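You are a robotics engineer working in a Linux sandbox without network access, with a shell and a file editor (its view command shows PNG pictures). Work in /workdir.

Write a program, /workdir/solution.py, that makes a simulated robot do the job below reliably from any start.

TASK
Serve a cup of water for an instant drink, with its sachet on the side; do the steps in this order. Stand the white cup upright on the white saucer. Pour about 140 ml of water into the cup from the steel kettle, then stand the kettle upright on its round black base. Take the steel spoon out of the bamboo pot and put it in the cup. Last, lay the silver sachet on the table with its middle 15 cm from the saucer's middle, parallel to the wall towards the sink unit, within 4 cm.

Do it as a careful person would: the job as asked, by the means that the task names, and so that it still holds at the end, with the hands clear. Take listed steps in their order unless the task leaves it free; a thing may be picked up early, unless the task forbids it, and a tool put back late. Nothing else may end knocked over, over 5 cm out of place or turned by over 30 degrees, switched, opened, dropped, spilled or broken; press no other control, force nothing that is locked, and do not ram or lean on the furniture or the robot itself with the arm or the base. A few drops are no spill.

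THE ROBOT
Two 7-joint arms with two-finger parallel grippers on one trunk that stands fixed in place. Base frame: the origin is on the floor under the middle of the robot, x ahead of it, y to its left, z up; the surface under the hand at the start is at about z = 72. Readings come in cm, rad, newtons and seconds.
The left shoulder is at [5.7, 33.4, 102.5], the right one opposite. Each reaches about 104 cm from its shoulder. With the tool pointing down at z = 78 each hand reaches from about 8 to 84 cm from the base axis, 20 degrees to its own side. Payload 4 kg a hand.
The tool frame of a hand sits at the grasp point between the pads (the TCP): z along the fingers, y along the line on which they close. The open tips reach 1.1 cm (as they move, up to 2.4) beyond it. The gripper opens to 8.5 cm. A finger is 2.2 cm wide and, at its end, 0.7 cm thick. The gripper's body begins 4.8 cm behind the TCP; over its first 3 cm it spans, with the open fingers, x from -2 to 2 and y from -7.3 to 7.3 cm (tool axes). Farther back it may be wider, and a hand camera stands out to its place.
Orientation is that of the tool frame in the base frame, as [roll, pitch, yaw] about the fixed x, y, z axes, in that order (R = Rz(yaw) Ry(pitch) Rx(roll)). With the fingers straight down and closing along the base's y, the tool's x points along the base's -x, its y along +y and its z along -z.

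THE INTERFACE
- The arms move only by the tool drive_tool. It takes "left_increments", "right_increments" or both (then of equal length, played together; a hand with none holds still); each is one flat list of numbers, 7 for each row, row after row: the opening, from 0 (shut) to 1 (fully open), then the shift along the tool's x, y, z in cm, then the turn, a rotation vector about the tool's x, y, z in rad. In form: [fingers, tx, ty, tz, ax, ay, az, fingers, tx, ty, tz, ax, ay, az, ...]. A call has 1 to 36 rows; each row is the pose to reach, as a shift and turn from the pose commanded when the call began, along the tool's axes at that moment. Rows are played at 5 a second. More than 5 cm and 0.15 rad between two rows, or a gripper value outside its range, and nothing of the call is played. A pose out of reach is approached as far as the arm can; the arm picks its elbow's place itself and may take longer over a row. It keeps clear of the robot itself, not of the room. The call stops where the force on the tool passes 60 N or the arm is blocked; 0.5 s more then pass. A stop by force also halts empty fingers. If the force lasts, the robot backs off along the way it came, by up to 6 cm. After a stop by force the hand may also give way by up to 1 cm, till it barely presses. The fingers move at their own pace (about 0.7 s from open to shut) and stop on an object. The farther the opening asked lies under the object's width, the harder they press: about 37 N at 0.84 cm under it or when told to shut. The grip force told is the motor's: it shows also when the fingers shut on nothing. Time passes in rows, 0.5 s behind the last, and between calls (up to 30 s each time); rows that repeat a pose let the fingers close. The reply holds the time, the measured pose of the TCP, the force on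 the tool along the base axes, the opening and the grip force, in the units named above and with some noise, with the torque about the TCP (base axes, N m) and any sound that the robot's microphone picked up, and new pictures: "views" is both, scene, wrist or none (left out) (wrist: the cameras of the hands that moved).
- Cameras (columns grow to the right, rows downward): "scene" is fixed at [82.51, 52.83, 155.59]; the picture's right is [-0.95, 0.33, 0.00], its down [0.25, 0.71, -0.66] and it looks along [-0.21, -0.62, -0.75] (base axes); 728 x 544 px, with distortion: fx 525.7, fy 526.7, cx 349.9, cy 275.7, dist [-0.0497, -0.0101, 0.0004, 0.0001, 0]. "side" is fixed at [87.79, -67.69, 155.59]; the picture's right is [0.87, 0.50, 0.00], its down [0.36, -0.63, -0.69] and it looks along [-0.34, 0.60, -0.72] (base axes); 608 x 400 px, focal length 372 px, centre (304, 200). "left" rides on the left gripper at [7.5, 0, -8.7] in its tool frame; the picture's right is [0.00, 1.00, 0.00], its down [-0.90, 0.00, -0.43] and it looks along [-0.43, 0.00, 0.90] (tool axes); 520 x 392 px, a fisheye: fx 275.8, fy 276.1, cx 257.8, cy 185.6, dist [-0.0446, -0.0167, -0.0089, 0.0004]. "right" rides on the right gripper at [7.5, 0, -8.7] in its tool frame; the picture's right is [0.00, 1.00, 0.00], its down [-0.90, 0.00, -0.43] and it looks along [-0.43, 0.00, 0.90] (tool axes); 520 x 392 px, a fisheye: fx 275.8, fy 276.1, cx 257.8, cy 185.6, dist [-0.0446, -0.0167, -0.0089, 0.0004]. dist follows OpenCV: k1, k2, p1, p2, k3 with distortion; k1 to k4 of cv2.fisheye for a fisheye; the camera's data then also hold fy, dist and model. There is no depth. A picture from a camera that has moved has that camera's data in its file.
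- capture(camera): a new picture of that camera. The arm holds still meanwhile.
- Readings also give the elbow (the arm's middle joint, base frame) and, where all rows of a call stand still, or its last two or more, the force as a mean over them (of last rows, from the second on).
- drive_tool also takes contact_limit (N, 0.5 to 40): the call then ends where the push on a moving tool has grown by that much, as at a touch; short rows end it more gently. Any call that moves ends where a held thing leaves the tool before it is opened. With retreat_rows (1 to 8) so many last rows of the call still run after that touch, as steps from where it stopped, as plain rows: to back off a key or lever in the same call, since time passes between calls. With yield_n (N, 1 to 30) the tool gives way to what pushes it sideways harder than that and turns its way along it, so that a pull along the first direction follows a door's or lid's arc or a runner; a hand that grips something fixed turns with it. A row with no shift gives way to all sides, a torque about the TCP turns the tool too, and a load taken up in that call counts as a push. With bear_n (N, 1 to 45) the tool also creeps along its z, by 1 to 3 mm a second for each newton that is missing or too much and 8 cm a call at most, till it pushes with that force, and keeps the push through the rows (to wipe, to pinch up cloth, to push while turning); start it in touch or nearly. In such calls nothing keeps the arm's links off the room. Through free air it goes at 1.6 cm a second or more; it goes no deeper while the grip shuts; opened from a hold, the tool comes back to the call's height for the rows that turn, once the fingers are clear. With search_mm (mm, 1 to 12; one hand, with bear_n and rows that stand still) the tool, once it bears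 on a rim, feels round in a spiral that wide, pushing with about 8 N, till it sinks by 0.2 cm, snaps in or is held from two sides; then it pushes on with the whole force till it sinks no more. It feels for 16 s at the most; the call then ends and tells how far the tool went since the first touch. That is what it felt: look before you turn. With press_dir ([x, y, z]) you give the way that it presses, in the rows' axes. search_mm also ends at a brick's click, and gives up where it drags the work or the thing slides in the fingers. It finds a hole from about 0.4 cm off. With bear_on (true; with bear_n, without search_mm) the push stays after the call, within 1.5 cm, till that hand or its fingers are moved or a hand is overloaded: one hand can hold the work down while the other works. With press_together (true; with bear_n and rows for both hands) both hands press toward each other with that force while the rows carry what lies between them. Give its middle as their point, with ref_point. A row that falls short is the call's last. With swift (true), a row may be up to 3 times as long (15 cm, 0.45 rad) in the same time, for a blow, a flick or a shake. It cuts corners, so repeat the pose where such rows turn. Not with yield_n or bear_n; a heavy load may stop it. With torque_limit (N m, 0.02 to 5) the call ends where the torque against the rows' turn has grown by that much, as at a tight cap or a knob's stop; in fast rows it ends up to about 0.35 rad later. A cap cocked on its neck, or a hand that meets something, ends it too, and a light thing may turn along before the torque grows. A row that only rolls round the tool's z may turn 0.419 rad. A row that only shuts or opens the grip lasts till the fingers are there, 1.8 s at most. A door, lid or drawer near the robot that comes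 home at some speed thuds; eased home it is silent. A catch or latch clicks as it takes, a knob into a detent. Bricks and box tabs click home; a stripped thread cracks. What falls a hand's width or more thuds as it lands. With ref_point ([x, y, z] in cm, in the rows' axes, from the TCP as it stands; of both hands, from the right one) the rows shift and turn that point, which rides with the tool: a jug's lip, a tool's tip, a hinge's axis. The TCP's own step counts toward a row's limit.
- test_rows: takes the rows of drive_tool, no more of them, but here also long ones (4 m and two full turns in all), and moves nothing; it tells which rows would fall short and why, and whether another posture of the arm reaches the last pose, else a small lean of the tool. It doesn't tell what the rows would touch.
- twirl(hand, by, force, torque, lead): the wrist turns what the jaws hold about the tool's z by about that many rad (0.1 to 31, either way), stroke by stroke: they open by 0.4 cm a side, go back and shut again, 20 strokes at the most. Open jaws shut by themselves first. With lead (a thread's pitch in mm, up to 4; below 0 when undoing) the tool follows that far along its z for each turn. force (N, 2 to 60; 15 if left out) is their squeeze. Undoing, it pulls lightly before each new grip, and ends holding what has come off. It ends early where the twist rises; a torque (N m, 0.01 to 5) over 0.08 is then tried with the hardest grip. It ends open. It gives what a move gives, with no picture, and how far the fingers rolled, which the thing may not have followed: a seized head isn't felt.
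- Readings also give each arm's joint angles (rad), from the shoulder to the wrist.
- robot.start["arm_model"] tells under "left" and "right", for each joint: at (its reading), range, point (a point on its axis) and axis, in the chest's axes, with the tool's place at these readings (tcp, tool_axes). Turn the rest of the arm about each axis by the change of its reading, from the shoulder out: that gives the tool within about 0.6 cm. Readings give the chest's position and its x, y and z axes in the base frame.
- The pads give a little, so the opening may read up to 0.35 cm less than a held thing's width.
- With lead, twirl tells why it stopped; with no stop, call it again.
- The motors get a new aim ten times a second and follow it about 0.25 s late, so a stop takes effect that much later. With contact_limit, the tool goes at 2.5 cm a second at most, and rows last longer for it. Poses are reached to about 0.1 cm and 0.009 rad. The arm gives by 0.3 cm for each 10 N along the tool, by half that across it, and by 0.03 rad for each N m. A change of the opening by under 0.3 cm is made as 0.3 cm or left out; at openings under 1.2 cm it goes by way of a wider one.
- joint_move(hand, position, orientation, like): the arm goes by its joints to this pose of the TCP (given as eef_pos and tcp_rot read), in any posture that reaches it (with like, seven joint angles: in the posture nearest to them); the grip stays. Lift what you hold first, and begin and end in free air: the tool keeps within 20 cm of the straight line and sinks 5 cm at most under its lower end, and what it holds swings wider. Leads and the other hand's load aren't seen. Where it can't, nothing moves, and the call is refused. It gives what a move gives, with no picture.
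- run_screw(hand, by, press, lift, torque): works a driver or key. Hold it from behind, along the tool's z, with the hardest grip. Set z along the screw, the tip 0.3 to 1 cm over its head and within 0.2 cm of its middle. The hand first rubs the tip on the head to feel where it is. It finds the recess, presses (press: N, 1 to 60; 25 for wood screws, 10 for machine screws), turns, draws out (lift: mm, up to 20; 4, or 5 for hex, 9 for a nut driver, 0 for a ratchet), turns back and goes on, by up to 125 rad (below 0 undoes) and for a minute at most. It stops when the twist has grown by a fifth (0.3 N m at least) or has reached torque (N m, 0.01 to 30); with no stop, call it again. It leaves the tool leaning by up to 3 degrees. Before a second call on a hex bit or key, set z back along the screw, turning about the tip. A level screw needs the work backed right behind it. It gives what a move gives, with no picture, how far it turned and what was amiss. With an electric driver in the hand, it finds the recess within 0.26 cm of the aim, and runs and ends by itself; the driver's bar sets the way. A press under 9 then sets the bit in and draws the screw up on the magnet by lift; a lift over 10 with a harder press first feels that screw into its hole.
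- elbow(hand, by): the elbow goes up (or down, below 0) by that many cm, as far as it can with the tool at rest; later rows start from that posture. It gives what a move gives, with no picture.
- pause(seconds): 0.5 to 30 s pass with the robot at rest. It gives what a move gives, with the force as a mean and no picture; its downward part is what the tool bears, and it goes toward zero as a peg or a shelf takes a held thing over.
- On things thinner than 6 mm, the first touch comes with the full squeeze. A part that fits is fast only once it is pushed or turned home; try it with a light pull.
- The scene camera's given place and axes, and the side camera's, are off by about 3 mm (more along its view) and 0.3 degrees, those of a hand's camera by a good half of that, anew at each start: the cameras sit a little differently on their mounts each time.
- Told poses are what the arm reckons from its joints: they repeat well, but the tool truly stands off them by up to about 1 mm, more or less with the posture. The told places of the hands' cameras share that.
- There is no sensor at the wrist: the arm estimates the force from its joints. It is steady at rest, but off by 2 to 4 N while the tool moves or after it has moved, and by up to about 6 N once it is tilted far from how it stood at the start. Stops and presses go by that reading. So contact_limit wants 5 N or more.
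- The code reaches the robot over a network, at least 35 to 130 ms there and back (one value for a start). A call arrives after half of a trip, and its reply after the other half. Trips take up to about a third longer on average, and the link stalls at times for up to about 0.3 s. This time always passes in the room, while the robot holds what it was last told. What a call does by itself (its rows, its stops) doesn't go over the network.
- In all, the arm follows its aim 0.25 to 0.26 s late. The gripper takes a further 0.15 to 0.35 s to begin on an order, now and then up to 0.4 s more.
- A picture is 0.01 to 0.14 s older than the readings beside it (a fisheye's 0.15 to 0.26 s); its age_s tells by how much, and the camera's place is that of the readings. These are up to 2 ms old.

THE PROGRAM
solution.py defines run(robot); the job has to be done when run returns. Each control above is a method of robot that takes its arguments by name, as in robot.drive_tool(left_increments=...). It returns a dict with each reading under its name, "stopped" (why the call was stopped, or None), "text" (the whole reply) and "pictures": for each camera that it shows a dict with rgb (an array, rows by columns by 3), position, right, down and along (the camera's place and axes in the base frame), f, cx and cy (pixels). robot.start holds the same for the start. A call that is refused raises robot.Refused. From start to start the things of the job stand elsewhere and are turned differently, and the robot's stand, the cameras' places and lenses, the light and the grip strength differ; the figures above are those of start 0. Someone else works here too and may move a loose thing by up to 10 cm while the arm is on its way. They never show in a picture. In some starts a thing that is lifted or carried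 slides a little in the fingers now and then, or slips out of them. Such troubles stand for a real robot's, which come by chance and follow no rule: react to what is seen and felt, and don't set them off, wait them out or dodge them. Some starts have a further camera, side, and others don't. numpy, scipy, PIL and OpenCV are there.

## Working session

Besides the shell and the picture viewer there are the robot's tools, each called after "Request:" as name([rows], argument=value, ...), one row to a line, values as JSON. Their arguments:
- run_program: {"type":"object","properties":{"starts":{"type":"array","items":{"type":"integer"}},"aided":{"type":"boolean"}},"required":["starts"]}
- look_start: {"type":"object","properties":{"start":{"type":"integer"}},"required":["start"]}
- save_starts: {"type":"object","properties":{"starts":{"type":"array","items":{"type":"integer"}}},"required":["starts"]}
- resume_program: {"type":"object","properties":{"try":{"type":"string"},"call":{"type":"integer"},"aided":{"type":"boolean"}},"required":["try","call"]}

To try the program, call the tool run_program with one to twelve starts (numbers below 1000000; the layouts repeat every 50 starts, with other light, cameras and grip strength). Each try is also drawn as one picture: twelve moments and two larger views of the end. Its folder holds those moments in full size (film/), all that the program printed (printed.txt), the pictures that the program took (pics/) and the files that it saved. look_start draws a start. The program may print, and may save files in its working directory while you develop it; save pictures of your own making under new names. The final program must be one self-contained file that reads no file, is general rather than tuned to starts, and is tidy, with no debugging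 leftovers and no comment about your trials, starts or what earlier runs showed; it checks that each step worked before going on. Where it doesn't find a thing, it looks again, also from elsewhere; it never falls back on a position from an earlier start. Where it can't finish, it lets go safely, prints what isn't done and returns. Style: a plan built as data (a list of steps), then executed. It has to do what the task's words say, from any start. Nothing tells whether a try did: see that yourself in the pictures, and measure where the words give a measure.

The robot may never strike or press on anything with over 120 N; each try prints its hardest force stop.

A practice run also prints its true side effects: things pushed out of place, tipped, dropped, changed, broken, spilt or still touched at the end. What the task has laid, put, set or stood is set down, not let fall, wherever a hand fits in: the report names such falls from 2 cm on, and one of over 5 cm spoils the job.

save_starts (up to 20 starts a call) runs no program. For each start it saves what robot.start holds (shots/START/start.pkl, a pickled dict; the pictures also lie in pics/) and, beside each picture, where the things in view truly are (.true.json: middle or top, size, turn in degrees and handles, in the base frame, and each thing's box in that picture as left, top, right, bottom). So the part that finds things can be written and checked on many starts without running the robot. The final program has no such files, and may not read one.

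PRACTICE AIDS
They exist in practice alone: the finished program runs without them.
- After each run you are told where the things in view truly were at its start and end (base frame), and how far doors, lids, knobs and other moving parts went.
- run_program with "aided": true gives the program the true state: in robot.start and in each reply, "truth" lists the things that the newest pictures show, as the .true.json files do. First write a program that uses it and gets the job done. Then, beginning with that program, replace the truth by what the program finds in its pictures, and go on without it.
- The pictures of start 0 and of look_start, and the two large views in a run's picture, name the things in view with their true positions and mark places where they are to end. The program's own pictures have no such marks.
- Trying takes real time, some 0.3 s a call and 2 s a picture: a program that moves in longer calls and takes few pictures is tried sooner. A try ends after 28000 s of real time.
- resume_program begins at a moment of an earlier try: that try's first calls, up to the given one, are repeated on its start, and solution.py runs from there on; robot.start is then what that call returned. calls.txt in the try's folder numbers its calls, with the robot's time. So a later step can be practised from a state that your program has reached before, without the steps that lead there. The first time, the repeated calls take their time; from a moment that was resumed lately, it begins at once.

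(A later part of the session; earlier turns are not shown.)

```bash
cd /workdir; wc -l src/*; cat src/d_job.py | sed -n 1,420p
```

```text
   85 src/a_geometry.py
  321 src/b_arms.py
  207 src/c_vision.py
  836 src/d_job.py
 1449 total
# ---------------------------------------------------------------- the room

# Upright cylinders round each thing: (offset along its x, radius, height). The mug's include the bottles behind it.
SHAPES = {'cup': [(0, 4.9, 6.2), (6.2, 1.4, 5.8)], 'saucer': [(0, 7.5, 1.9)], 'base': [(0, 9.6, 2.0)],
          'kettle': [(0, 8.3, 3), (0, 7.8, 12), (0, 6.8, 22.3), (-7, 1.6, 20.3), (8.5, 1.8, 22.3), (11, 1.8, 22.3),
                     (13.5, 1.7, 19.5)],
          'pot': [(0, 4.3, 10.2)], 'mug': [(0, 4.7, 9.8), (13, 4.5, TALLEST)], 'sachet': [(0, 4.8, 1.3)],
          'leaning spoon': [(5, 2.4, 16)], 'spoon': [(6, 2.8, 1.5), (-6, 2.8, 1.5)],
          'stirring spoon': [(6, 1.5, 8.5), (8.5, 1.5, 10), (11, 1.5, 12)]}


def on_table(place, height=0.0):
    return np.array([place[0], place[1], TABLE + height])


def pose_of(thing):
    return thing.place, turn(thing.heading * UP)


class Room:
    """Where the things are believed to be. Until they are known, the floor lies above the tallest of them."""

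    def __init__(self):
        self.things = {}
        self.edge, self.wall, self.floor = 20.0, 90.0, TABLE + TALLEST

    def posts(self, name):
        place, heading = self.things[name]
        return [(*(place + out * toward(heading))[:2], radius, place[2] + top) for out, radius, top in SHAPES[name]]

    def gap(self, centres, radii, but=()):
        """The least gap from each set of balls to the wall, its shelf and the things not named in but."""
        to_wall = self.wall - centres[..., 0]
        to_shelf = np.maximum(to_wall - SHELF[0], SHELF[1] - centres[..., 2])
        gap = (np.minimum(to_wall, to_shelf) - radii).min(1)
        posts = [post for name in self.things if name not in but for post in self.posts(name)]
        return np.minimum(gap, gap_to(posts, centres, radii)) if posts else gap

    def passage(self, balls, poses, but):
        """What it costs to carry a thing made of these balls through the poses: more the nearer it passes others."""
        fine = [pose for a, b in zip(poses, poses[1:]) for pose in between(a, b, 10)]
        centres = np.array([place + balls[:, :3] @ rot.T for place, rot in fine])
        gap = min(self.gap(centres, balls[:, 3], but).min(), gap_to(STAND, centres, balls[:, 3]).min())
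        return 2 * max(0, 3 - gap) ** 2 if gap > -1 else np.inf

    def places(self, step, inset=2):
        x, y = np.meshgrid(np.arange(self.edge + inset, self.wall - inset, step), np.arange(-55, 60, step))
        return np.c_[x.ravel(), y.ravel(), np.full(x.size, TABLE)]

    def free_places(self, radius, near, but=()):
        """Places in easy reach with about this much room round them, the roomy ones close to near first."""
        places = self.places(5, radius - 2)
        gap = self.gap(places[:, None], np.array([radius]), but)
        cost = np.linalg.norm(places - near, axis=1) + 8 * np.maximum(0, -gap)
        return [places[i] for i in np.argsort(cost) if gap[i] > -4 and places[i, 0] < 73 and abs(places[i, 1]) < 50]

    def hide(self, picture, names):
        """Keep these things from being taken for another one. What lies on the base stays in view."""
        for name in names:
            for x, y, radius, top in self.posts(name):
                foot = top - 3 if 'spoon' in name else self.things[name].place[2]
                picture.hide(np.array([x, y, foot]), radius + 0.3, top - foot, DARK_CUES if name == 'base' else None)


# ---------------------------------------------------------------- holds and views

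def pinch(point, lean, flip, opening, beyond):
    """The tool's pose in a thing's frame when it closes along y on the point, with the fingers' ends beyond it.

    It comes from above with the wrist leant toward x. The camera is on that side, or on the other with flip.
    """
    rot = frame(-UP * np.cos(lean) - toward(0) * np.sin(lean), toward(np.pi * flip))
    return backed((np.array(point, float), rot), fingertip(opening) - beyond)


def above(pose, height=10.0):
    """A pose over this one and a little back along the fingers, so that an outstretched arm can reach it too."""
    return backed(raised(pose, 0.7 * height), 0.3 * height)


def effort(path):
    """What it costs to carry a thing through these poses: a short, low way with little turning is best."""
    return sum(0.04 * np.linalg.norm(b[0] - a[0]) + 0.7 * np.linalg.norm(turn_vector(a[1].T @ b[1]))
               for a, b in zip(path, path[1:]))


def viewing(eye, target, up):
    """The tool's pose when its camera sees the target from eye, clear of the fingers, with up at the picture's top."""
    return compose((eye, frame(target - eye, up) @ turn([0, -0.15, 0])), inverse(CAMERA))


def views_of(target, distance, slants):
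    """Ways to a view of the target, labelled with the side that it is seen from; the cheapest from straight above."""
    return [Way(6 * slant, [viewing(target + distance * (UP * np.cos(slant) + toward(side) * np.sin(slant)),
                                    target, up * toward(side))], side)
            for slant in slants for side in np.arange(0, 360, 30) * DEG for up in (1, -1)]


def with_the_light(views):
    """Prefer the views into the cup that have the room's light, which comes from the robot's left, behind them."""
    return [view._replace(cost=view.cost + 5 * (1 - np.cos(view.label - 105 * DEG))) for view in views]


# The kettle's frame has its origin in the middle of the foot, x toward the handle and z up.
SPOUT, TOE = np.array([-8.3, 0.0, 19.8]), np.array([-8.0, 0.0, 0.0])
KETTLE_MIDDLE, KETTLE_KILOS = np.array([1.5, 0.0, 9.0]), 1.45
LIFTING_REACH, LANDING_REACH = 92.5, 95.3  # from the shoulder; farther out the arm sags under the kettle
SHORT = 5.0
KETTLE_BALLS = np.array([[0, 0, 8.3, 7.9], [0, 0, 15, 7], [-7, 0, 19, 1.8], [10, 0, 19.5, 2.8], [13.5, 0, 14, 2]]
                        + [[*(6.0 * toward(a) + 2.2 * UP), 2.3] for a in np.arange(8) * 45 * DEG])
LANDING_TILT, CARRY_TILT, HANGING, STEEPEST = np.array([7, 15, 53, 86]) * DEG
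POUR_HEADINGS = np.arange(130, 271, 10) * DEG
CROOK = np.array([12.15, 0.0, 16.05])
WEDGE, PINCH, HANDLE_WIDTH = 25 * DEG, 97 * DEG, 2.4
ROLLS, ROLL_OPENINGS = np.array([32, 35, 50, 65, 80, 100]) * DEG, [OPEN, 8.0, 6.2, 5.0, 4.2, 3.5]
PINCH_OPENINGS = [3.2, 2.8, 2.4, 2.0, 1.6, 1.2, 0.0]


def kettle_pose(place, heading, tilt=0.0, point=np.zeros(3)):
    """The kettle's pose with this point of it at place, tipped toward its spout by tilt."""
    rot = turn(heading * UP) @ turn([0, -tilt, 0])
    return place - rot @ point, rot


def handle_hold(roll=WEDGE, opening=OPEN):
    """The tool's pose in the kettle's frame when it comes from the side, one finger's edge at the loop's CROOK.

    At the roll WEDGE the other finger of the wide-open hand is under the handle's lower bend: the weight wedges the
    handle between the two as in a spanner, so no squeeze is needed. At the roll PINCH the pads lie flat on the handle.
    """
    rot = turn([0, -roll, 0]) @ frame([0, -1, 0], toward(0))
    return CROOK + rot @ [-1.1, -opening / 2, 1.9 - fingertip(opening)], rot


def aloft(pose, kettle):
    """The pose high over this one. From the base by the wall the way leads inward too, which spares the shoulder."""
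    return pose[0] + [-6 * (kettle.place[2] > TABLE + 1), 0, 11], pose[1]


def lift_path(kettle):
    """The hand's poses from above the table into the wedged hold, and on until the kettle is in the air."""
    standing, hold = pose_of(kettle), handle_hold()
    loose = np.array([13.4, hold[0][1], 11.6]), handle_hold(45 * DEG)[1]
    tipped = compose(kettle_pose(standing[0] + standing[1] @ TOE, kettle.heading, CARRY_TILT, TOE), hold)
    beside = compose(standing, backed(loose, 6.5))
    return [raised(backed(beside, 3), 14), beside, compose(standing, loose), compose(standing, hold),
            tipped, aloft(tipped, kettle)]


def landing(spot, cost=0.0):
    """The way to set the kettle down at the spot, toe first, and to leave its handle."""
    toe = compose(pose_of(spot), (TOE, np.eye(3)))[0]
    tipped = compose(kettle_pose(toe, spot.heading, LANDING_TILT, TOE), handle_hold())
    return Way(cost, [aloft(tipped, spot), tipped] + lift_path(spot)[3::-1], spot)


def nudges(base, side):
    """Ways to slide the kettle's foot from this side to the base's middle, cradled by the two open fingertips."""
    ways = []
    for lean, flip in ((65 * DEG, 1), (75 * DEG, 1), (35 * DEG, 0), (45 * DEG, 0)):
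        touches = [pinch([6.3 + 1.1 * np.cos(lean) + out, 0, 1.9], lean, flip, OPEN, 0) for out in (SHORT + 3, 0, 5)]
        start, home, away = (compose(pose_of(Thing(base, side)), touch) for touch in touches)
        ways.append(Way(0, [raised(backed(start, 4), 5), start, home, away, raised(backed(away, 4), 5)], side))
    return ways


def pouring(cup, heading, tilt):
    """The kettle's pose at this tilt, with its spout over the cup and its foot clear of the table."""
    early = np.clip((45 * DEG - tilt) / (30 * DEG), 0, 1)
    spout = on_table(cup + (2.5 + 4 * early) * toward(heading), max(10, SPOUT[2] * np.cos(tilt) + 2.5 + 6 * early))
    return kettle_pose(spout, heading, tilt, SPOUT)


def pour_path(cup, heading):
    """The hand's poses from the kettle's arrival at the cup to its steepest tilt."""
    wedged, pinched = handle_hold(), handle_hold(PINCH, HANDLE_WIDTH)
    return ([compose(pouring(cup, heading, tilt), wedged) for tilt in (CARRY_TILT, 30 * DEG, HANGING)]
            + [compose(pouring(cup, heading, tilt), pinched) for tilt in (HANGING, STEEPEST)])


# The spoon's frame has its origin under its middle as it lies hollow side up, and x toward the bowl.
SPOON_BALLS = np.array([[x, 0, 0.7, 0.7] for x in (-8, -4, 0)] + [[6, 0, 0.7, 2]])
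SPOON_IN_POT = np.array([1.1, 0, 8.27]), frame([0.848, 0, -0.53], UP)
SPOON_LYING = np.array([0, 0, -0.6]), turn([0, -6 * DEG, 0])  # with the handle's end down on the table
SPOON_IN_CUP = np.array([4.7, 0, 6.4]), frame([-0.574, 0, 0.819], -toward(0))
# Grips on its handle (place, lean, flip), the best first. The leaning ones are for a spoon that lies awkwardly.
SPOON_GRIPS = [(along, 0, flip) for along in (-2.6, -6) for flip in (0, 1)]
LEANING_GRIPS = [(along, side * lean * DEG, flip) for lean in (25, 48) for along in (-2.6, 1.2, -5)
                 for side in (1, -1) for flip in (0, 1)]
CUP_BALLS = np.array([[0, 0, 4, 4.8], [6, 0, 4.5, 1.5]])
SACHET_BALLS = np.array([[0, 0, 0.5, 0.5]] + [[x, y, 0.5, 0.5] for x in (-3, 3) for y in (-3.8, 3.8)])
SACHET_WIDTH, SACHET_CORE, DRAG_OPENING = 6.5, 5.4, 1.8  # its soft seams give way as far as the core
LEANS = [(lean * DEG, 0) for lean in (0, 11, 22, 33)] + [(lean * DEG, 1) for lean in (0, 11, 22, 36, 50, 62)]
SAUCER_WELL, BASE_TOP = 0.5, 1.6
CUP_SWING = 0.6  # how far the cup's foot swings toward fingers that pinch its sloping wall


def ways_by_handle(path, grips, cost, label):
    """Ways to carry the lying spoon along the path, taken with the fingertips' lowest corners on the table."""
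    ways = []
    for order, (along, lean, flip) in enumerate(grips):
        hold = pinch([along - 1.1 * np.sign(lean) * np.cos(lean), 0, 1.1 * abs(np.sin(lean))], lean, flip, 1, 0)
        poses = [compose(pose, hold) for pose in path]
        ways.append(Way(cost + 2 * (order // 2), [above(poses[0], 12)] + poses + [above(poses[-1])], label))
    return ways


# ---------------------------------------------------------------- the job

WATER = 140  # ml
SACHET_ASIDE = np.array([0.0, -15.0, 0.0])  # along the wall, to the robot's right, where the sink unit is
LOOKOUTS = ([46.0, 22.0, 122.0], [40.0, 12.0, 124.0], [54.0, 30.0, 120.0])


class Job:
    """The actions that the job is made of, and the checks that they worked."""

    def __init__(self, robot):
        self.room, readings = Room(), dict(robot.start)
        self.things = self.room.things
        self.left, self.right = (Hand(robot, name, readings, self.room) for name in ('left', 'right'))
        self.left.other, self.right.other = self.right, self.left
        self.hold = None  # the right hand's pose in the kettle's frame, while it bears the kettle
        self.stood = self.beside_base = None  # where the kettle was last lifted, and where it last stood on the table
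        self.doubted, self.corrected, self.trouble_at = {}, False, self.left.pose[0]

    def use(self, hand):
        """The hand, once the other one is out of its way."""
        hand.other.go_home()
        return hand

    def let_go(self):
        self.trouble_at = self.left.pose[0]
        if self.hold:
            self.set_kettle_down(landing(self.stood))
        self.left.let_go()
        self.right.let_go()

    def withdraw(self):
        self.left.go_home()
        self.right.go_home()

    # finding things

    def overview(self, eye):
        """Pictures of the near and the far part of the table from each hand; eye is where the left camera goes."""
        pictures = []
        for hand, side in ((self.left, 1), (self.right, -1)):
            place = np.multiply(eye, [1, side, 1])
            self.use(hand).asked = OPEN
            for slant in (0.1, 0.6):
                hand.begin([Way(0, [viewing(place, place - UP + np.tan(slant) * toward(0), -toward(0))])])
                pictures.append(hand.look())
        return pictures

    def seek(self, pictures, name):
        for picture in pictures:
            self.room.hide(picture, [other for other in self.things if other != name])
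        thing, score = search(pictures, name, self.room.places(1.3))
        if score > 0.45:
            self.things[name] = thing

    def sight(self, picture, name, reach=12, least=0.55):
        """Find the thing near where it is believed to be. Returns how far off that was, or infinity."""
        place = self.things[name].place
        if name != 'saucer':  # which nothing else resembles
            self.room.hide(picture, [other for other, thing in self.things.items() if apart(thing.place, place) > 6])
        thing, score = search([picture], name, around(place, reach, min(1, reach / 2)))
        off = apart(thing.place, place)
        if score < least - 0.1 * (off < 1.5):  # less proof will do just where the thing is expected
            return np.inf
        self.things[name] = thing
        return off

    def close_up(self, hand, name, reach=12):
        """Look at the thing from close above, and if need be from aside. True once it is seen where it should be."""
        height = min(21, max(top for *_, top in SHAPES[name]))
        for slants in ((0, 0.25, 0.5, 0.75), (0.35, 0.6, 0.85)):
            self.use(hand).asked = OPEN
            hand.begin(views_of(self.things[name].place + height * UP, 24, slants))
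            if self.sight(hand.look(), name, reach) < 3:
                return True
        return False

    def measure(self, hand, name):
        """The thing as it stands now. If it isn't where it was, look over the table again, from other places."""
        for eye in (None, *LOOKOUTS[1:]):
            if eye:
                self.seek(self.overview(eye), name)
            if name in self.things and self.close_up(hand, name):
                return self.things[name]
        raise Trouble(f'the {name} is not to be found')

    def doubt(self, name, sign):
        """Begin anew, unless this sign cast doubt on this very place before and the thing was found there again."""
        place = self.things[name].place
        if all(apart(place, doubted) > 0.8 for doubted in self.doubted.setdefault(sign, [])):
            self.doubted[sign].append(place)
            raise Trouble(f'the {name} seems to have moved')

    def confirm(self, hand, name, look=None, least=0.5):
        """A last look before the grip."""
        if fits([hand.look()], look or name, self.things[name], 0.6) < least:
            self.doubt(name, look or name)

    def survey(self):
        pictures = self.overview(LOOKOUTS[0])
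        self.room.edge, self.room.wall = table_span(pictures)
        for name in ('mug', 'saucer', 'cup', 'kettle', 'base', 'pot', 'sachet'):
            self.seek(pictures, name)
        self.measure(self.right, 'kettle')
        self.room.floor = TABLE
        for name in ('saucer', 'cup', 'base', 'sachet'):
            if name not in self.things:
                self.measure(self.right if name == 'base' else self.left, name)
        self.room.wall = max(self.room.wall, self.things['base'].place[0] + 9.5)
        self.spoon_is_in_pot()

    def all_is_found(self):
        return {'saucer', 'cup', 'kettle', 'base', 'pot', 'leaning spoon', 'sachet'} <= set(self.things)

    # the cup

    def find_rim(self, picture):
        """Place the cup by its rim, which shows against the saucer too; False if that isn't in the picture."""
        place, heading = self.things['cup']
        rim, score = search([picture], 'rim', around(place, 4, 0.25))
        if score < 0.27:
            return False
        self.things['cup'] = Thing(rim.place, heading)
        return True

    def looks_into_cup(self):
        """Pictures that show the cup's rim, from one slant after the other."""
        for slant in (0.72, 0.5, 0.85):
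            self.use(self.left).asked = OPEN
            self.left.begin(with_the_light(views_of(self.things['cup'].place + 4 * UP, 24, [slant])))
            picture = self.left.look()
            if self.find_rim(picture):
                yield picture

    def cup_is_at_saucer(self):
        """Look at the saucer, and at the cup if that was put there."""
        saucer = self.measure(self.left, 'saucer')
        return (apart(self.things['cup'].place, saucer.place) < 12
                and (self.find_rim(self.left.look()) or any(self.looks_into_cup())))

    def cup_to_saucer(self):
        hand = self.left
        if not self.cup_is_at_saucer():
            self.things['cup'] = Thing(on_table(self.things['cup'].place), self.things['cup'].heading)
            self.measure(hand, 'cup')
        cup, saucer, ways, low = self.things['cup'], self.things['saucer'], [], ['cup', 'saucer', 'sachet']
        for lift in (3, 18):
            there = pose_of(Thing(on_table(saucer.place, SAUCER_WELL), cup.heading))
            path = [pose_of(cup), raised(pose_of(cup), lift), raised(there, lift), raised(there, 6), there]
            cost = 0.1 * lift + self.room.passage(CUP_BALLS, path[1:], low)
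            for side, flip in product(np.arange(70, 291, 27.5) * DEG, (0, 1)):
                hold = compose(pose_of(Thing(np.zeros(3), side + np.pi / 2)), pinch([0, -4.45, 6], 0, flip, 0.7, 2.1))
                poses = [compose(pose, hold) for pose in [raised(path[0], 12)] + path]
                ways.append(Way(cost, poses, toward(cup.heading + side)))
        way = hand.begin(ways, near=low, opening=3.5)
        _, take, high, over, lookout, put = way.poses
        hand.follow([raised(take, 4)], 2, opening=3.5)
        hand.enclose(take)
        self.confirm(hand, 'cup', 'inside of the cup', least=0.3)
        hand.squeeze(0, 0.3, 1.4)
        hand.follow([high, over, lookout], 2.5)
        picture = hand.look()
        picture.hide(on_table(saucer.place, SAUCER_WELL + 6), 5.2, 6.2)  # the cup in the hand
        if not 1.5 < self.sight(picture, 'saucer', least=0.42) < np.inf:
            self.things['saucer'] = saucer
        put = put[0] + self.things['saucer'].place - saucer.place - CUP_SWING * way.label, put[1]
        hand.follow([raised(put, 3), raised(put, 1.8)], 2)
        hand.feel(raised(put, -1), 0.3)
        if hand.aim[0][2] > put[0][2] + 0.85:
            self.doubt('saucer', 'early touch')
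        hand.release(3)
        self.things['cup'] = Thing(on_table(self.things['saucer'].place, SAUCER_WELL), cup.heading)
        hand.follow([raised(hand.aim, 3), raised(hand.aim, 12)], 2)

    def cup_is_on_saucer(self):
        return self.cup_is_at_saucer() and apart(self.things['cup'].place, self.things['saucer'].place) < 1.3

    # the kettle

    def turn_kettle(self):
        """Turn the kettle where it stands, by the top of its handle, until the right hand can take it from the side."""
        hand = self.use(self.right)
        place, now = self.measure(hand, 'kettle')
        pivot, cup = place - 1.5 * toward(now), self.things['cup'].place

        def turned(by):
            return Thing(pivot + 1.5 * toward(now + by), now + by)

        goals = list(np.arange(120, 241, 10) * DEG) + [now] * int(abs(wrap(now - np.pi)) < 65 * DEG)
        ways = [Way(1.2 * abs(wrap(goal - 185 * DEG)) + 1.5 * (goal != now) + 0.3 * abs(wrap(goal - now)),
                    lift_path(turned(wrap(goal - now))) + pour_path(cup, heading), wrap(goal - now))
                for goal in goals for heading in POUR_HEADINGS[1::2]]
        ranked = hand.rank(ways, taken='kettle')
        if not ranked:
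            raise Trouble('the kettle is out of reach')
        if not ranked[0][1].label:
            return
        ways = []
        for order, by in enumerate(list(dict.fromkeys(way.label for _, way, _ in ranked if way.label))[:3]):
            for lean in np.array([-20, -10, 0, 12]) * DEG:
                for flip in (0, 1):
                    hold = pinch([10.3, 0, 19.7], lean, flip, 3.3, 2.2)
                    arc = [compose(pose_of(turned(part)), hold) for part in np.linspace(0, by, 13)]
                    ways.append(Way(order + abs(lean), [backed(arc[0], 11)] + arc + [backed(arc[-1], 11)], by))
        way = hand.begin(ways, taken='kettle')
        hand.follow([backed(way.poses[1], 6)])
        self.confirm(hand, 'kettle', 'switch')
        hand.follow([backed(way.poses[1], 4)], opening=6.5)
        hand.enclose(way.poses[1])
        hand.squeeze(0, 2.4, 4)
        hand.follow(way.poses[2:-1], 2, 0.08)
        hand.release(6.5)
        hand.follow(way.poses[-1:])
```

```bash
cd /workdir; cat src/d_job.py | sed -n 420,840p
```

```text
        hand.follow(way.poses[-1:])
        self.things['kettle'] = turned(way.label)

    def bear(self, rows):
        """Play rows with the kettle in the hand. It rests loosely there, which the robot may take for a loss."""
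        while rows:
            stopped = self.right.drive(rows[:36])
            if stopped and 'left the tool' not in stopped:
                raise Trouble(f'right hand: {stopped}')
            row = int(stopped.split('row ')[1].split()[0]) if stopped else 36
            rows = rows[min(row, max(1, len(rows) - 1)) if stopped else 36:]

    def carry(self, poses, shift, angle):
        """Move the kettle through its poses in the present hold."""
        self.bear(self.right.rows([compose(pose, self.hold) for pose in poses], shift, angle))

    def change_hold(self, kettle, to_pinch):
        """Roll the hand about the finger that the balanced kettle hangs on, from the wedge to the pinch or back."""
        rolls = np.linspace(WEDGE, PINCH, 22)
        openings = np.interp(rolls, ROLLS, ROLL_OPENINGS)
        holds = [(handle_hold(roll, opening), opening) for roll, opening in zip(rolls, openings)]
        holds += [(handle_hold(PINCH, max(opening, HANDLE_WIDTH)), opening) for opening in PINCH_OPENINGS]
        holds = holds if to_pinch else holds[::-1]
        self.bear([(compose(kettle, hold), opening) for hold, opening in holds])
        self.hold = holds[-1][0]

    def lift_kettle(self, onward, burden=None):
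        """Wedge the handle and lift the kettle, in a posture from which the arm can follow one of the ways onward."""
        hand = self.right
        self.stood = self.measure(hand, 'kettle')
        ways = [Way(way.cost, lift_path(self.stood) + way.poses) for way in onward]
        way = hand.begin(ways, burden=burden, near=['base'], taken='kettle')
        beside, inside, seated, tipped, lifted = way.poses[1:6]
        hand.enclose(beside)
        hand.enclose(inside)
        self.confirm(hand, 'kettle', 'handle')
        unloaded, self.hold = hand.read('force')[2], handle_hold()
        self.bear(hand.rows([seated], 1, 0.04))
        self.bear(hand.rows([tipped], 0.7, 0.03))
        self.bear(hand.rows([lifted], 1.5, 0.03))
        del self.things['kettle']
        if unloaded - hand.read('force')[2] < 5:
            raise Trouble('the kettle did not come up with the hand')

    def set_kettle_down(self, way):
        hand = self.right
        over, tipped, seated, inside, beside, clear = way.poses
        self.bear(hand.rows([over], 2.5, 0.06))
        self.bear(hand.rows([tipped], 1.2, 0.03))
        self.bear(hand.rows([seated], 0.7, 0.03))
        self.things['kettle'], self.hold = way.label, None
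        self.bear(hand.rows([inside, beside], 1, 0.04))
        hand.follow([clear])

    def watch_cup(self, heading):
        """Bring the left camera to where it sees into the cup, beside the kettle."""
        cup, to_kettle = self.things['cup'].place, inverse(self.hold)
        self.right.load = np.c_[KETTLE_BALLS[:, :3] @ to_kettle[1].T + to_kettle[0], KETTLE_BALLS[:, 3]]
        views = [Way(abs(abs(side - heading) - 110 * DEG),
                     [viewing(cup + 16 * toward(side) + 22 * UP, cup + 4 * UP, UP)], side)
                 for side in heading + np.r_[-170:-69:20, 70:171:20] * DEG]
        try:
            self.left.begin(with_the_light(views))
        finally:
            self.right.load = np.zeros((0, 4))

    def fill(self, tilt_to):
        """Tip the kettle little by little until the camera sees enough water in the cup."""
        aimed_at, picture = self.things['cup'].place, self.left.look()
        if not self.find_rim(picture) or apart(self.things['cup'].place, aimed_at) > 1.5:
            raise Trouble('the cup is not under the spout')
        cup = self.things['cup'].place
        tilt, water = HANGING, water_in(picture, cup)
        while water < WATER - 12 and tilt < STEEPEST:
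            tilt += DEG * (0.35 if water else 0.8)
            tilt_to(tilt)
            water = max(water, water_in(self.left.look(), cup))

    def pour(self):
        hand, cup = self.right, self.things['cup'].place
        self.lift_kettle([Way(0, pour_path(cup, heading)) for heading in POUR_HEADINGS[1::2]])
        tilts, lifted = [CARRY_TILT, 30 * DEG, 45 * DEG, HANGING], compose(hand.aim, inverse(self.hold))
        ways = [Way(0.5 * abs(heading - 200 * DEG) + self.room.passage(
                    KETTLE_BALLS, [lifted] + [pouring(cup, heading, tilt) for tilt in tilts + [STEEPEST]],
                    ['cup', 'saucer', 'sachet']), pour_path(cup, heading), heading) for heading in POUR_HEADINGS]
        heading = hand.choose(ways, near=['cup', 'saucer']).label

        def tilt_to(*angles, pace=0.04):
            self.carry([pouring(cup, heading, angle) for angle in angles], 2, pace)

        tilt_to(*tilts[:2], pace=0.06)
        self.watch_cup(heading)
        tilt_to(*tilts[2:])
        self.change_hold(pouring(cup, heading, HANGING), True)
        try:
            self.fill(tilt_to)
        finally:
            tilt_to(HANGING)
            self.change_hold(pouring(cup, heading, HANGING), False)
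            tilt_to(*tilts[2::-1], pace=0.05)
            self.left.go_home()
        self.set_kettle_down(landing(self.stood))

    def cup_is_filled(self):
        return any(water_in(picture, self.things['cup'].place) > WATER - 25 for picture in self.looks_into_cup())

    def move_kettle(self, landings):
        to_kettle = inverse(handle_hold())
        weight = np.r_[to_kettle[0] + to_kettle[1] @ KETTLE_MIDDLE, KETTLE_KILOS]
        leaving, touching = 4, -5  # the poses in which its toe leaves the ground and touches it

        def with_passage(*before):
            return [way._replace(cost=way.cost + self.room.passage(
                KETTLE_BALLS, [compose(pose, to_kettle) for pose in (*before, *way.poses[:2])],
                ['kettle', 'base', 'saucer', 'sachet'])) for way in landings]

        self.lift_kettle(with_passage(), ([leaving, touching], weight))
        self.set_kettle_down(self.right.choose(with_passage(self.right.aim), burden=([touching], weight),
                                               near=['base', 'sachet']))

    def nudge_kettle(self):
        """Slide the kettle on until it drops over the boss in the base's middle."""
        hand, (place, heading), base = self.right, self.things['kettle'], on_table(self.things['base'].place, BASE_TOP)
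        ways = [way._replace(cost=20 * abs(by)) for by in np.arange(-60, 61, 15) * DEG
                for way in nudges(base, heading_of(place - base) + by) if abs(wrap(way.label - heading)) > 50 * DEG]
        _, start, home, away, clear = hand.begin(ways, near=['base'], taken='kettle').poses
        hand.follow([start], 1.5)
        hand.feel(home, 0.3, 20)
        self.things['kettle'] = Thing(base, heading)
        hand.follow([away, clear], 1.5)

    def kettle_to_base(self):
        """Set the kettle on the base. Where that is too far out, set it down a little short and slide it on."""
        hand, shoulder = self.use(self.right), self.right.chain.points[1]
        if apart(self.things['kettle'].place, self.things['base'].place) < 12:  # it sits askew, and hides the base
            self.corrected = True
            if apart(self.things['kettle'].place, shoulder) > LIFTING_REACH:
                return self.nudge_kettle()
            self.move_kettle([landing(self.beside_base)])
        self.beside_base = self.things['kettle']
        base = on_table(self.measure(hand, 'base').place, BASE_TOP)
        if apart(base, shoulder) < LANDING_REACH:
            return self.move_kettle([landing(Thing(base, heading)) for heading in np.arange(90, 181, 10) * DEG])
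        ways = [way for side in np.arange(150, 211, 12) * DEG for way in nudges(base, side)]
        sides = {way.label: cost for cost, way, _ in hand.rank(ways, near=['base'], taken='kettle')[::-1]}
        self.move_kettle([landing(Thing(base + SHORT * toward(side), side - by), cost)
                          for side, cost in sides.items() for by in np.arange(55, 96, 10) * DEG])
        self.nudge_kettle()

    def settle_kettle(self):
        """A kettle that leans may be perched on the boss: then a small push from that side seats it."""
        if self.kettle_is_on_base() and apart(self.things['kettle'].place, self.things['base'].place) > 1.3:
            self.nudge_kettle()

    def kettle_is_on_base(self):
        """Compare its foot with the base's edge. It can't sit quite true where the cord lies over or under the base."""
        hand, base = self.right, self.things['base'].place
        if apart(self.measure(hand, 'kettle').place, base) > 9:
            return False
        views = views_of(base + 2 * UP, 30, [0.75])  # best from between the kettle's handle and its shadow
        hand.begin([view._replace(cost=5 * abs(view.label - 200 * DEG)) for view in views])
        picture = hand.look()
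        self.room.hide(picture, [name for name in self.things if name not in ('kettle', 'base')])
        foot, base = (near_side(picture, look, base) for look in ('foot on the base', 'edge of the base'))
        if foot is None or base is None:
            return False
        self.things['base'] = Thing(base)
        return apart(foot, base) < (3 if self.corrected else 1.8)

    # the spoon

    def spoon_is_in_pot(self):
        self.things['leaning spoon'] = self.measure(self.left, 'pot')
        if not self.close_up(self.left, 'leaning spoon', reach=1.5):
            del self.things['leaning spoon']
        return 'leaning spoon' in self.things

    def places_for_spoon(self):
        return self.room.free_places(13, self.things['pot'].place + [-14, 18, 0], ['spoon'])[:4]

    def spoon_from_pot(self):
        """The spoon stands bowl up. Take it by the bowl and lay it flat, so that it can be taken by the handle."""
        if not self.spoon_is_in_pot():
            return
        hand, places, ways = self.left, self.places_for_spoon(), []
        standing = compose(pose_of(self.things['leaning spoon']), SPOON_IN_POT)
        drawn = standing[0] + 11.5 * UP + 2.5 * toward(self.things['leaning spoon'].heading), standing[1]
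        for (order, place), heading, lift in product(enumerate(places), np.arange(0, 360, 45) * DEG, (8, 16)):
            lying = Thing(place, heading)
            flat = compose(pose_of(lying), SPOON_LYING)
            path = [standing, drawn, raised(flat, lift), flat]
            cost = 0.2 * order + effort(path) + self.room.passage(SPOON_BALLS, path[1:], ['leaning spoon', 'spoon'])
            for lean, flip in ((30 * DEG, 0), (42 * DEG, 0), (45 * DEG, 1), (60 * DEG, 1)):
                poses = [compose(pose, pinch([6, 0, 1.1], lean, flip, 3.6, 0.9)) for pose in path]
                ways.append(Way(cost + lean, [backed(poses[0], 7)] + poses, lying))
        way = hand.begin(ways, near=['pot'], taken='leaning spoon', opening=6.5)
        _, take, out, over, put = way.poses
        hand.follow([backed(take, 3)], opening=6.5)
        hand.enclose(take)
        hand.squeeze(0, 2.8, 4.2)
        del self.things['leaning spoon']
        hand.follow([out], 2.5)
        hand.follow([over, raised(put, 2.5)], 3.5, 0.14)
        hand.feel(put, 0.3)
        hand.release(5.5)
        self.things['spoon'] = way.label
        hand.follow([raised(hand.aim, 10)])

    def ways_into_cup(self, spoon):
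        cup, ways = self.things['cup'], []
        for heading, lift in product(cup.heading + np.arange(45, 316, 30) * DEG, (7, 15)):
            resting = compose(pose_of(Thing(cup.place, heading)), SPOON_IN_CUP)
            path = [pose_of(spoon), raised(pose_of(spoon), lift), raised(resting, 9), resting]
            end = cup.place + 11 * toward(heading)
            cost = effort(path) + self.room.passage(SPOON_BALLS, path[1:3], ['spoon'])
            cost += 0.3 * max(0, self.room.edge + 12 - end[0])
            cost += sum(0.3 * max(0, 20 - apart(end, at)) for at in (self.sachet_place, self.things['sachet'].place))
            ways += ways_by_handle(path, SPOON_GRIPS, cost, Thing(cup.place, heading))
        return ways

    def ways_into_open(self, spoon):
        ways = []
        for place, by, lift in product(self.places_for_spoon()[::3], (-0.6, 0.6), (5, 13)):
            lying = Thing(place, spoon.heading + by)
            path = [pose_of(spoon), raised(pose_of(spoon), lift), raised(pose_of(lying), lift), pose_of(lying)]
            cost = effort(path) + self.room.passage(SPOON_BALLS, path[1:], ['spoon'])
            ways += ways_by_handle(path, SPOON_GRIPS + LEANING_GRIPS, cost, lying)
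        return ways

    def carry_spoon(self, ways, **room):
        """Take the lying spoon along the best of the ways. Returns where it is then."""
        hand = self.left
        way = hand.begin(ways, **room)
        _, take, high, over, put, clear = way.poses
        hand.follow([above(take, 7)])
        self.confirm(hand, 'spoon', least=0.35)
        hand.follow([raised(take, 2)], opening=2.6)
        hand.follow([raised(take, 0.8)], 0.6)
        if hand.feel(raised(take, -0.05), 0.15, 15):
            raise Trouble('a finger came down on the spoon')
        hand.squeeze(0, 0.45, 1.7)
        del self.things['spoon']
        hand.follow([high, over, raised(put, 4)], 3.5, 0.14)
        hand.feel(put, 0.4)
        hand.release(2.5)
        hand.follow([backed(hand.aim, 2), clear], 2)
        return way.label

    def spoon_to_cup(self):
        hand, room = self.left, dict(near=['cup', 'saucer'], taken='spoon', opening=3)
        self.things.pop('stirring spoon', None)
        self.cup_is_on_saucer()
        self.things.setdefault('spoon', Thing(on_table(self.trouble_at)))  # if it slipped, look there first
        spoon = self.measure(hand, 'spoon')
        if not hand.rank(self.ways_into_cup(spoon), **room):  # it is hemmed in, or too far out
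            self.things['spoon'] = self.carry_spoon(self.ways_into_open(spoon), **room)
            spoon = self.measure(hand, 'spoon')
        self.things['stirring spoon'] = self.carry_spoon(self.ways_into_cup(spoon), **room)

    def spoon_shows_from_aside(self):
        """Whether its handle is as high as the cup's rim: in one view, a handle on the table may only seem to be."""
        spoon, first = self.things['stirring spoon'], self.left.look()
        views = views_of(spoon.place + 9 * toward(spoon.heading) + 9 * UP, 24, (0, 0.3, 0.6))
        for across in (toward(spoon.heading + np.pi / 2), toward(spoon.heading - np.pi / 2)):
            aside = [view for view in views if (compose(view.poses[0], CAMERA)[0] - first.eye) @ across > 7]
            if self.left.rank(aside):
                self.left.begin(aside)
                if fits([first, self.left.look()], 'stirring spoon', spoon, 2.4, np.arange(-3.5, 2.6, 0.5)) > 0.6:
                    return True
        return False

    def spoon_is_in_cup(self):
        if 'spoon' in self.things or 'leaning spoon' in self.things:  # it was not even picked up
            return False
        was_put = 'stirring spoon' in self.things  # or else it slipped out of the fingers on the way
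        self.things.setdefault('stirring spoon', self.things['cup'])
        if not (self.close_up(self.left, 'stirring spoon', reach=1) and (was_put or self.spoon_shows_from_aside())):
            del self.things['stirring spoon']
        return 'stirring spoon' in self.things

    # the sachet

    @property
    def sachet_place(self):
        return on_table(self.things['saucer'].place + SACHET_ASIDE)

    @property
    def sachet_hands(self):
        return [self.right, self.left][::1 if self.things['sachet'].place[1] < 5 else -1]

    def measure_sachet(self):
        return self.measure(self.sachet_hands[0], 'sachet')

    def ways_to_lay(self, sachet, places):
        """Ways to take the sachet by its long sides and lay it at one of the places."""
        ways = []
        for (order, place), by in product(enumerate(places), np.array([0, -45, 45, -90, 90]) * DEG):
            lying = Thing(place, sachet.heading + by)
            paths = [[pose_of(sachet), raised(pose_of(sachet), lift), raised(pose_of(lying), lift), pose_of(lying)]
                     for lift in (5, 18)]
            costs = [self.room.passage(SACHET_BALLS, path[1:], ['sachet', 'base', 'saucer']) for path in paths]
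            cost, path = (costs[0], paths[0]) if costs[0] < costs[1] + 1 else (costs[1] + 1, paths[1])
            for side, (lean, flip) in product((-np.pi / 2, np.pi / 2), LEANS):
                hold = pinch([0, 0, 0.15 + 1.1 * np.sin(lean)], lean, flip, SACHET_WIDTH, 0)
                poses = [compose(pose, compose(pose_of(Thing(np.zeros(3), side)), hold)) for pose in path]
                ways.append(Way(cost + 0.3 * order + 2 * lean,
                                [above(poses[0])] + poses + [above(poses[-1])], lying))
        return ways

    def ways_to_drag(self, sachet, goal):
        """Ways to draw the sachet toward the goal, with the fingertips on top of it."""
        ways = []
        for heading, length in product(np.arange(90, 271, 20) * DEG, (10, 20)):
            drawn = Thing(sachet.place + length * toward(heading), sachet.heading)
            path = between(pose_of(sachet), pose_of(drawn), 3)
            cost = 0.4 * apart(drawn.place, goal) + 0.3 * self.room.passage(SACHET_BALLS, path, ['sachet', 'base'])
            for side, (lean, flip) in product(np.arange(120, 241, 20) * DEG, LEANS[-4:]):
                touch = pinch([0.8 - 1.1 * np.cos(lean), 0, 1 + 1.1 * np.sin(lean)], lean, flip, DRAG_OPENING, 0)
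                first, last = (compose(pose_of(Thing(thing.place, side)), touch) for thing in (sachet, drawn))
                ways.append(Way(cost + lean, [above(first), first, last, above(last)], drawn))
        return ways

    def lay_sachet(self, hand, poses):
        _, take, high, over, put, clear = poses
        hand.follow([raised(take, 2)])
        hand.enclose(take)
        hand.squeeze(SACHET_CORE - 0.2, 4.5, 7.5)
        hand.follow([high, over, raised(put, 1.5)], 2.5)
        hand.feel(put, 0.3)
        hand.release(OPEN)
        hand.follow([clear])

    def drag_sachet(self, hand, poses):
        _, first, last, clear = poses
        hand.follow([raised(first, 1.6)], 1, opening=DRAG_OPENING)
        hand.feel(raised(first, -0.3), 0.15, 5)
        hand.drive(hand.rows([(hand.aim[0] + last[0] - first[0], last[1])], 0.6, 0.1)[:36],
                   bear_n=6, press_dir=(-UP @ last[1]).tolist())
        hand.aim = hand.pose
        hand.follow([raised(hand.aim, 3), clear])

    def move_sachet(self, places):
        """Lay the sachet at one of the places. If neither hand can take it where it lies, drag it nearer instead."""
        sachet = self.things['sachet']
        for ways, move, room in (
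                (self.ways_to_lay(sachet, places), self.lay_sachet, dict(taken='sachet')),
                (self.ways_to_drag(sachet, places[0]), self.drag_sachet,
                 dict(taken='sachet', near=['base'], opening=DRAG_OPENING))):
            for hand in self.sachet_hands:
                if self.use(hand).rank(ways, **room):
                    way = hand.begin(ways, **room)
                    hand.follow([above(way.poses[1], 6)], opening=OPEN)
                    self.confirm(hand, 'sachet')
                    move(hand, way.poses)
                    self.things['sachet'] = way.label
                    return
        raise Trouble('the sachet is out of reach')

    def clear_base(self):
        """A sachet on or by the base could not be reached once the kettle stands there: move it aside first."""
        if not self.base_is_clear():
            places = self.room.free_places(12, self.things['sachet'].place + [-20, 12, 0], ['sachet'])
            taken = [(self.things['base'].place, 30), (self.sachet_place, 12), (self.things['kettle'].place, 24)]
            self.move_sachet([place for place in places if all(apart(place, at) > room for at, room in taken)][:6:2])

    def base_is_clear(self):
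        return apart(self.measure_sachet().place, self.things['base'].place) > 25

    def sachet_to_place(self):
        self.measure_sachet()
        self.move_sachet([self.sachet_place])

    def sachet_is_in_place(self):
        return apart(self.measure_sachet().place, self.sachet_place) < 2


# ---------------------------------------------------------------- the plan

Step = namedtuple('Step', 'aim actions check tries')

PLAN = [
    Step('find the things', [Job.survey], Job.all_is_found, 2),
    Step('make room at the kettle\'s base', [Job.clear_base], Job.base_is_clear, 6),
    Step('stand the cup on the saucer', [Job.cup_to_saucer], Job.cup_is_on_saucer, 4),
    Step('pour the water into the cup', [Job.turn_kettle, Job.pour], Job.cup_is_filled, 4),
    Step('stand the kettle on its base', [Job.kettle_to_base, Job.settle_kettle], Job.kettle_is_on_base, 4),
    Step('put the spoon in the cup', [Job.spoon_from_pot, Job.spoon_to_cup], Job.spoon_is_in_cup, 10),
    Step('lay the sachet beside the saucer', [Job.sachet_to_place], Job.sachet_is_in_place, 6),
]


def carry_out(job, step):
    """Try the step until its check passes. After trouble the hands let go, and the next try starts from a new look."""
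    for _ in range(step.tries):
        try:
            for action in step.actions:
                action(job)
        except Trouble as trouble:
            print(f'Trouble while trying to {step.aim}: {trouble}.')
            job.let_go()
        try:
            if step.check(job):
                return True
        except Trouble as trouble:
            print(f'Could not check the step "{step.aim}": {trouble}.')
    return False


def run(robot):
    job, left = Job(robot), list(PLAN)
    try:
        while left and carry_out(job, left[0]):
            left.pop(0)
        job.withdraw()
    except Trouble as trouble:
        print(f'Stopped: {trouble}.')
    print('Not done: ' + '; '.join(step.aim for step in left) + '.' if left else 'The cup is served.')
```

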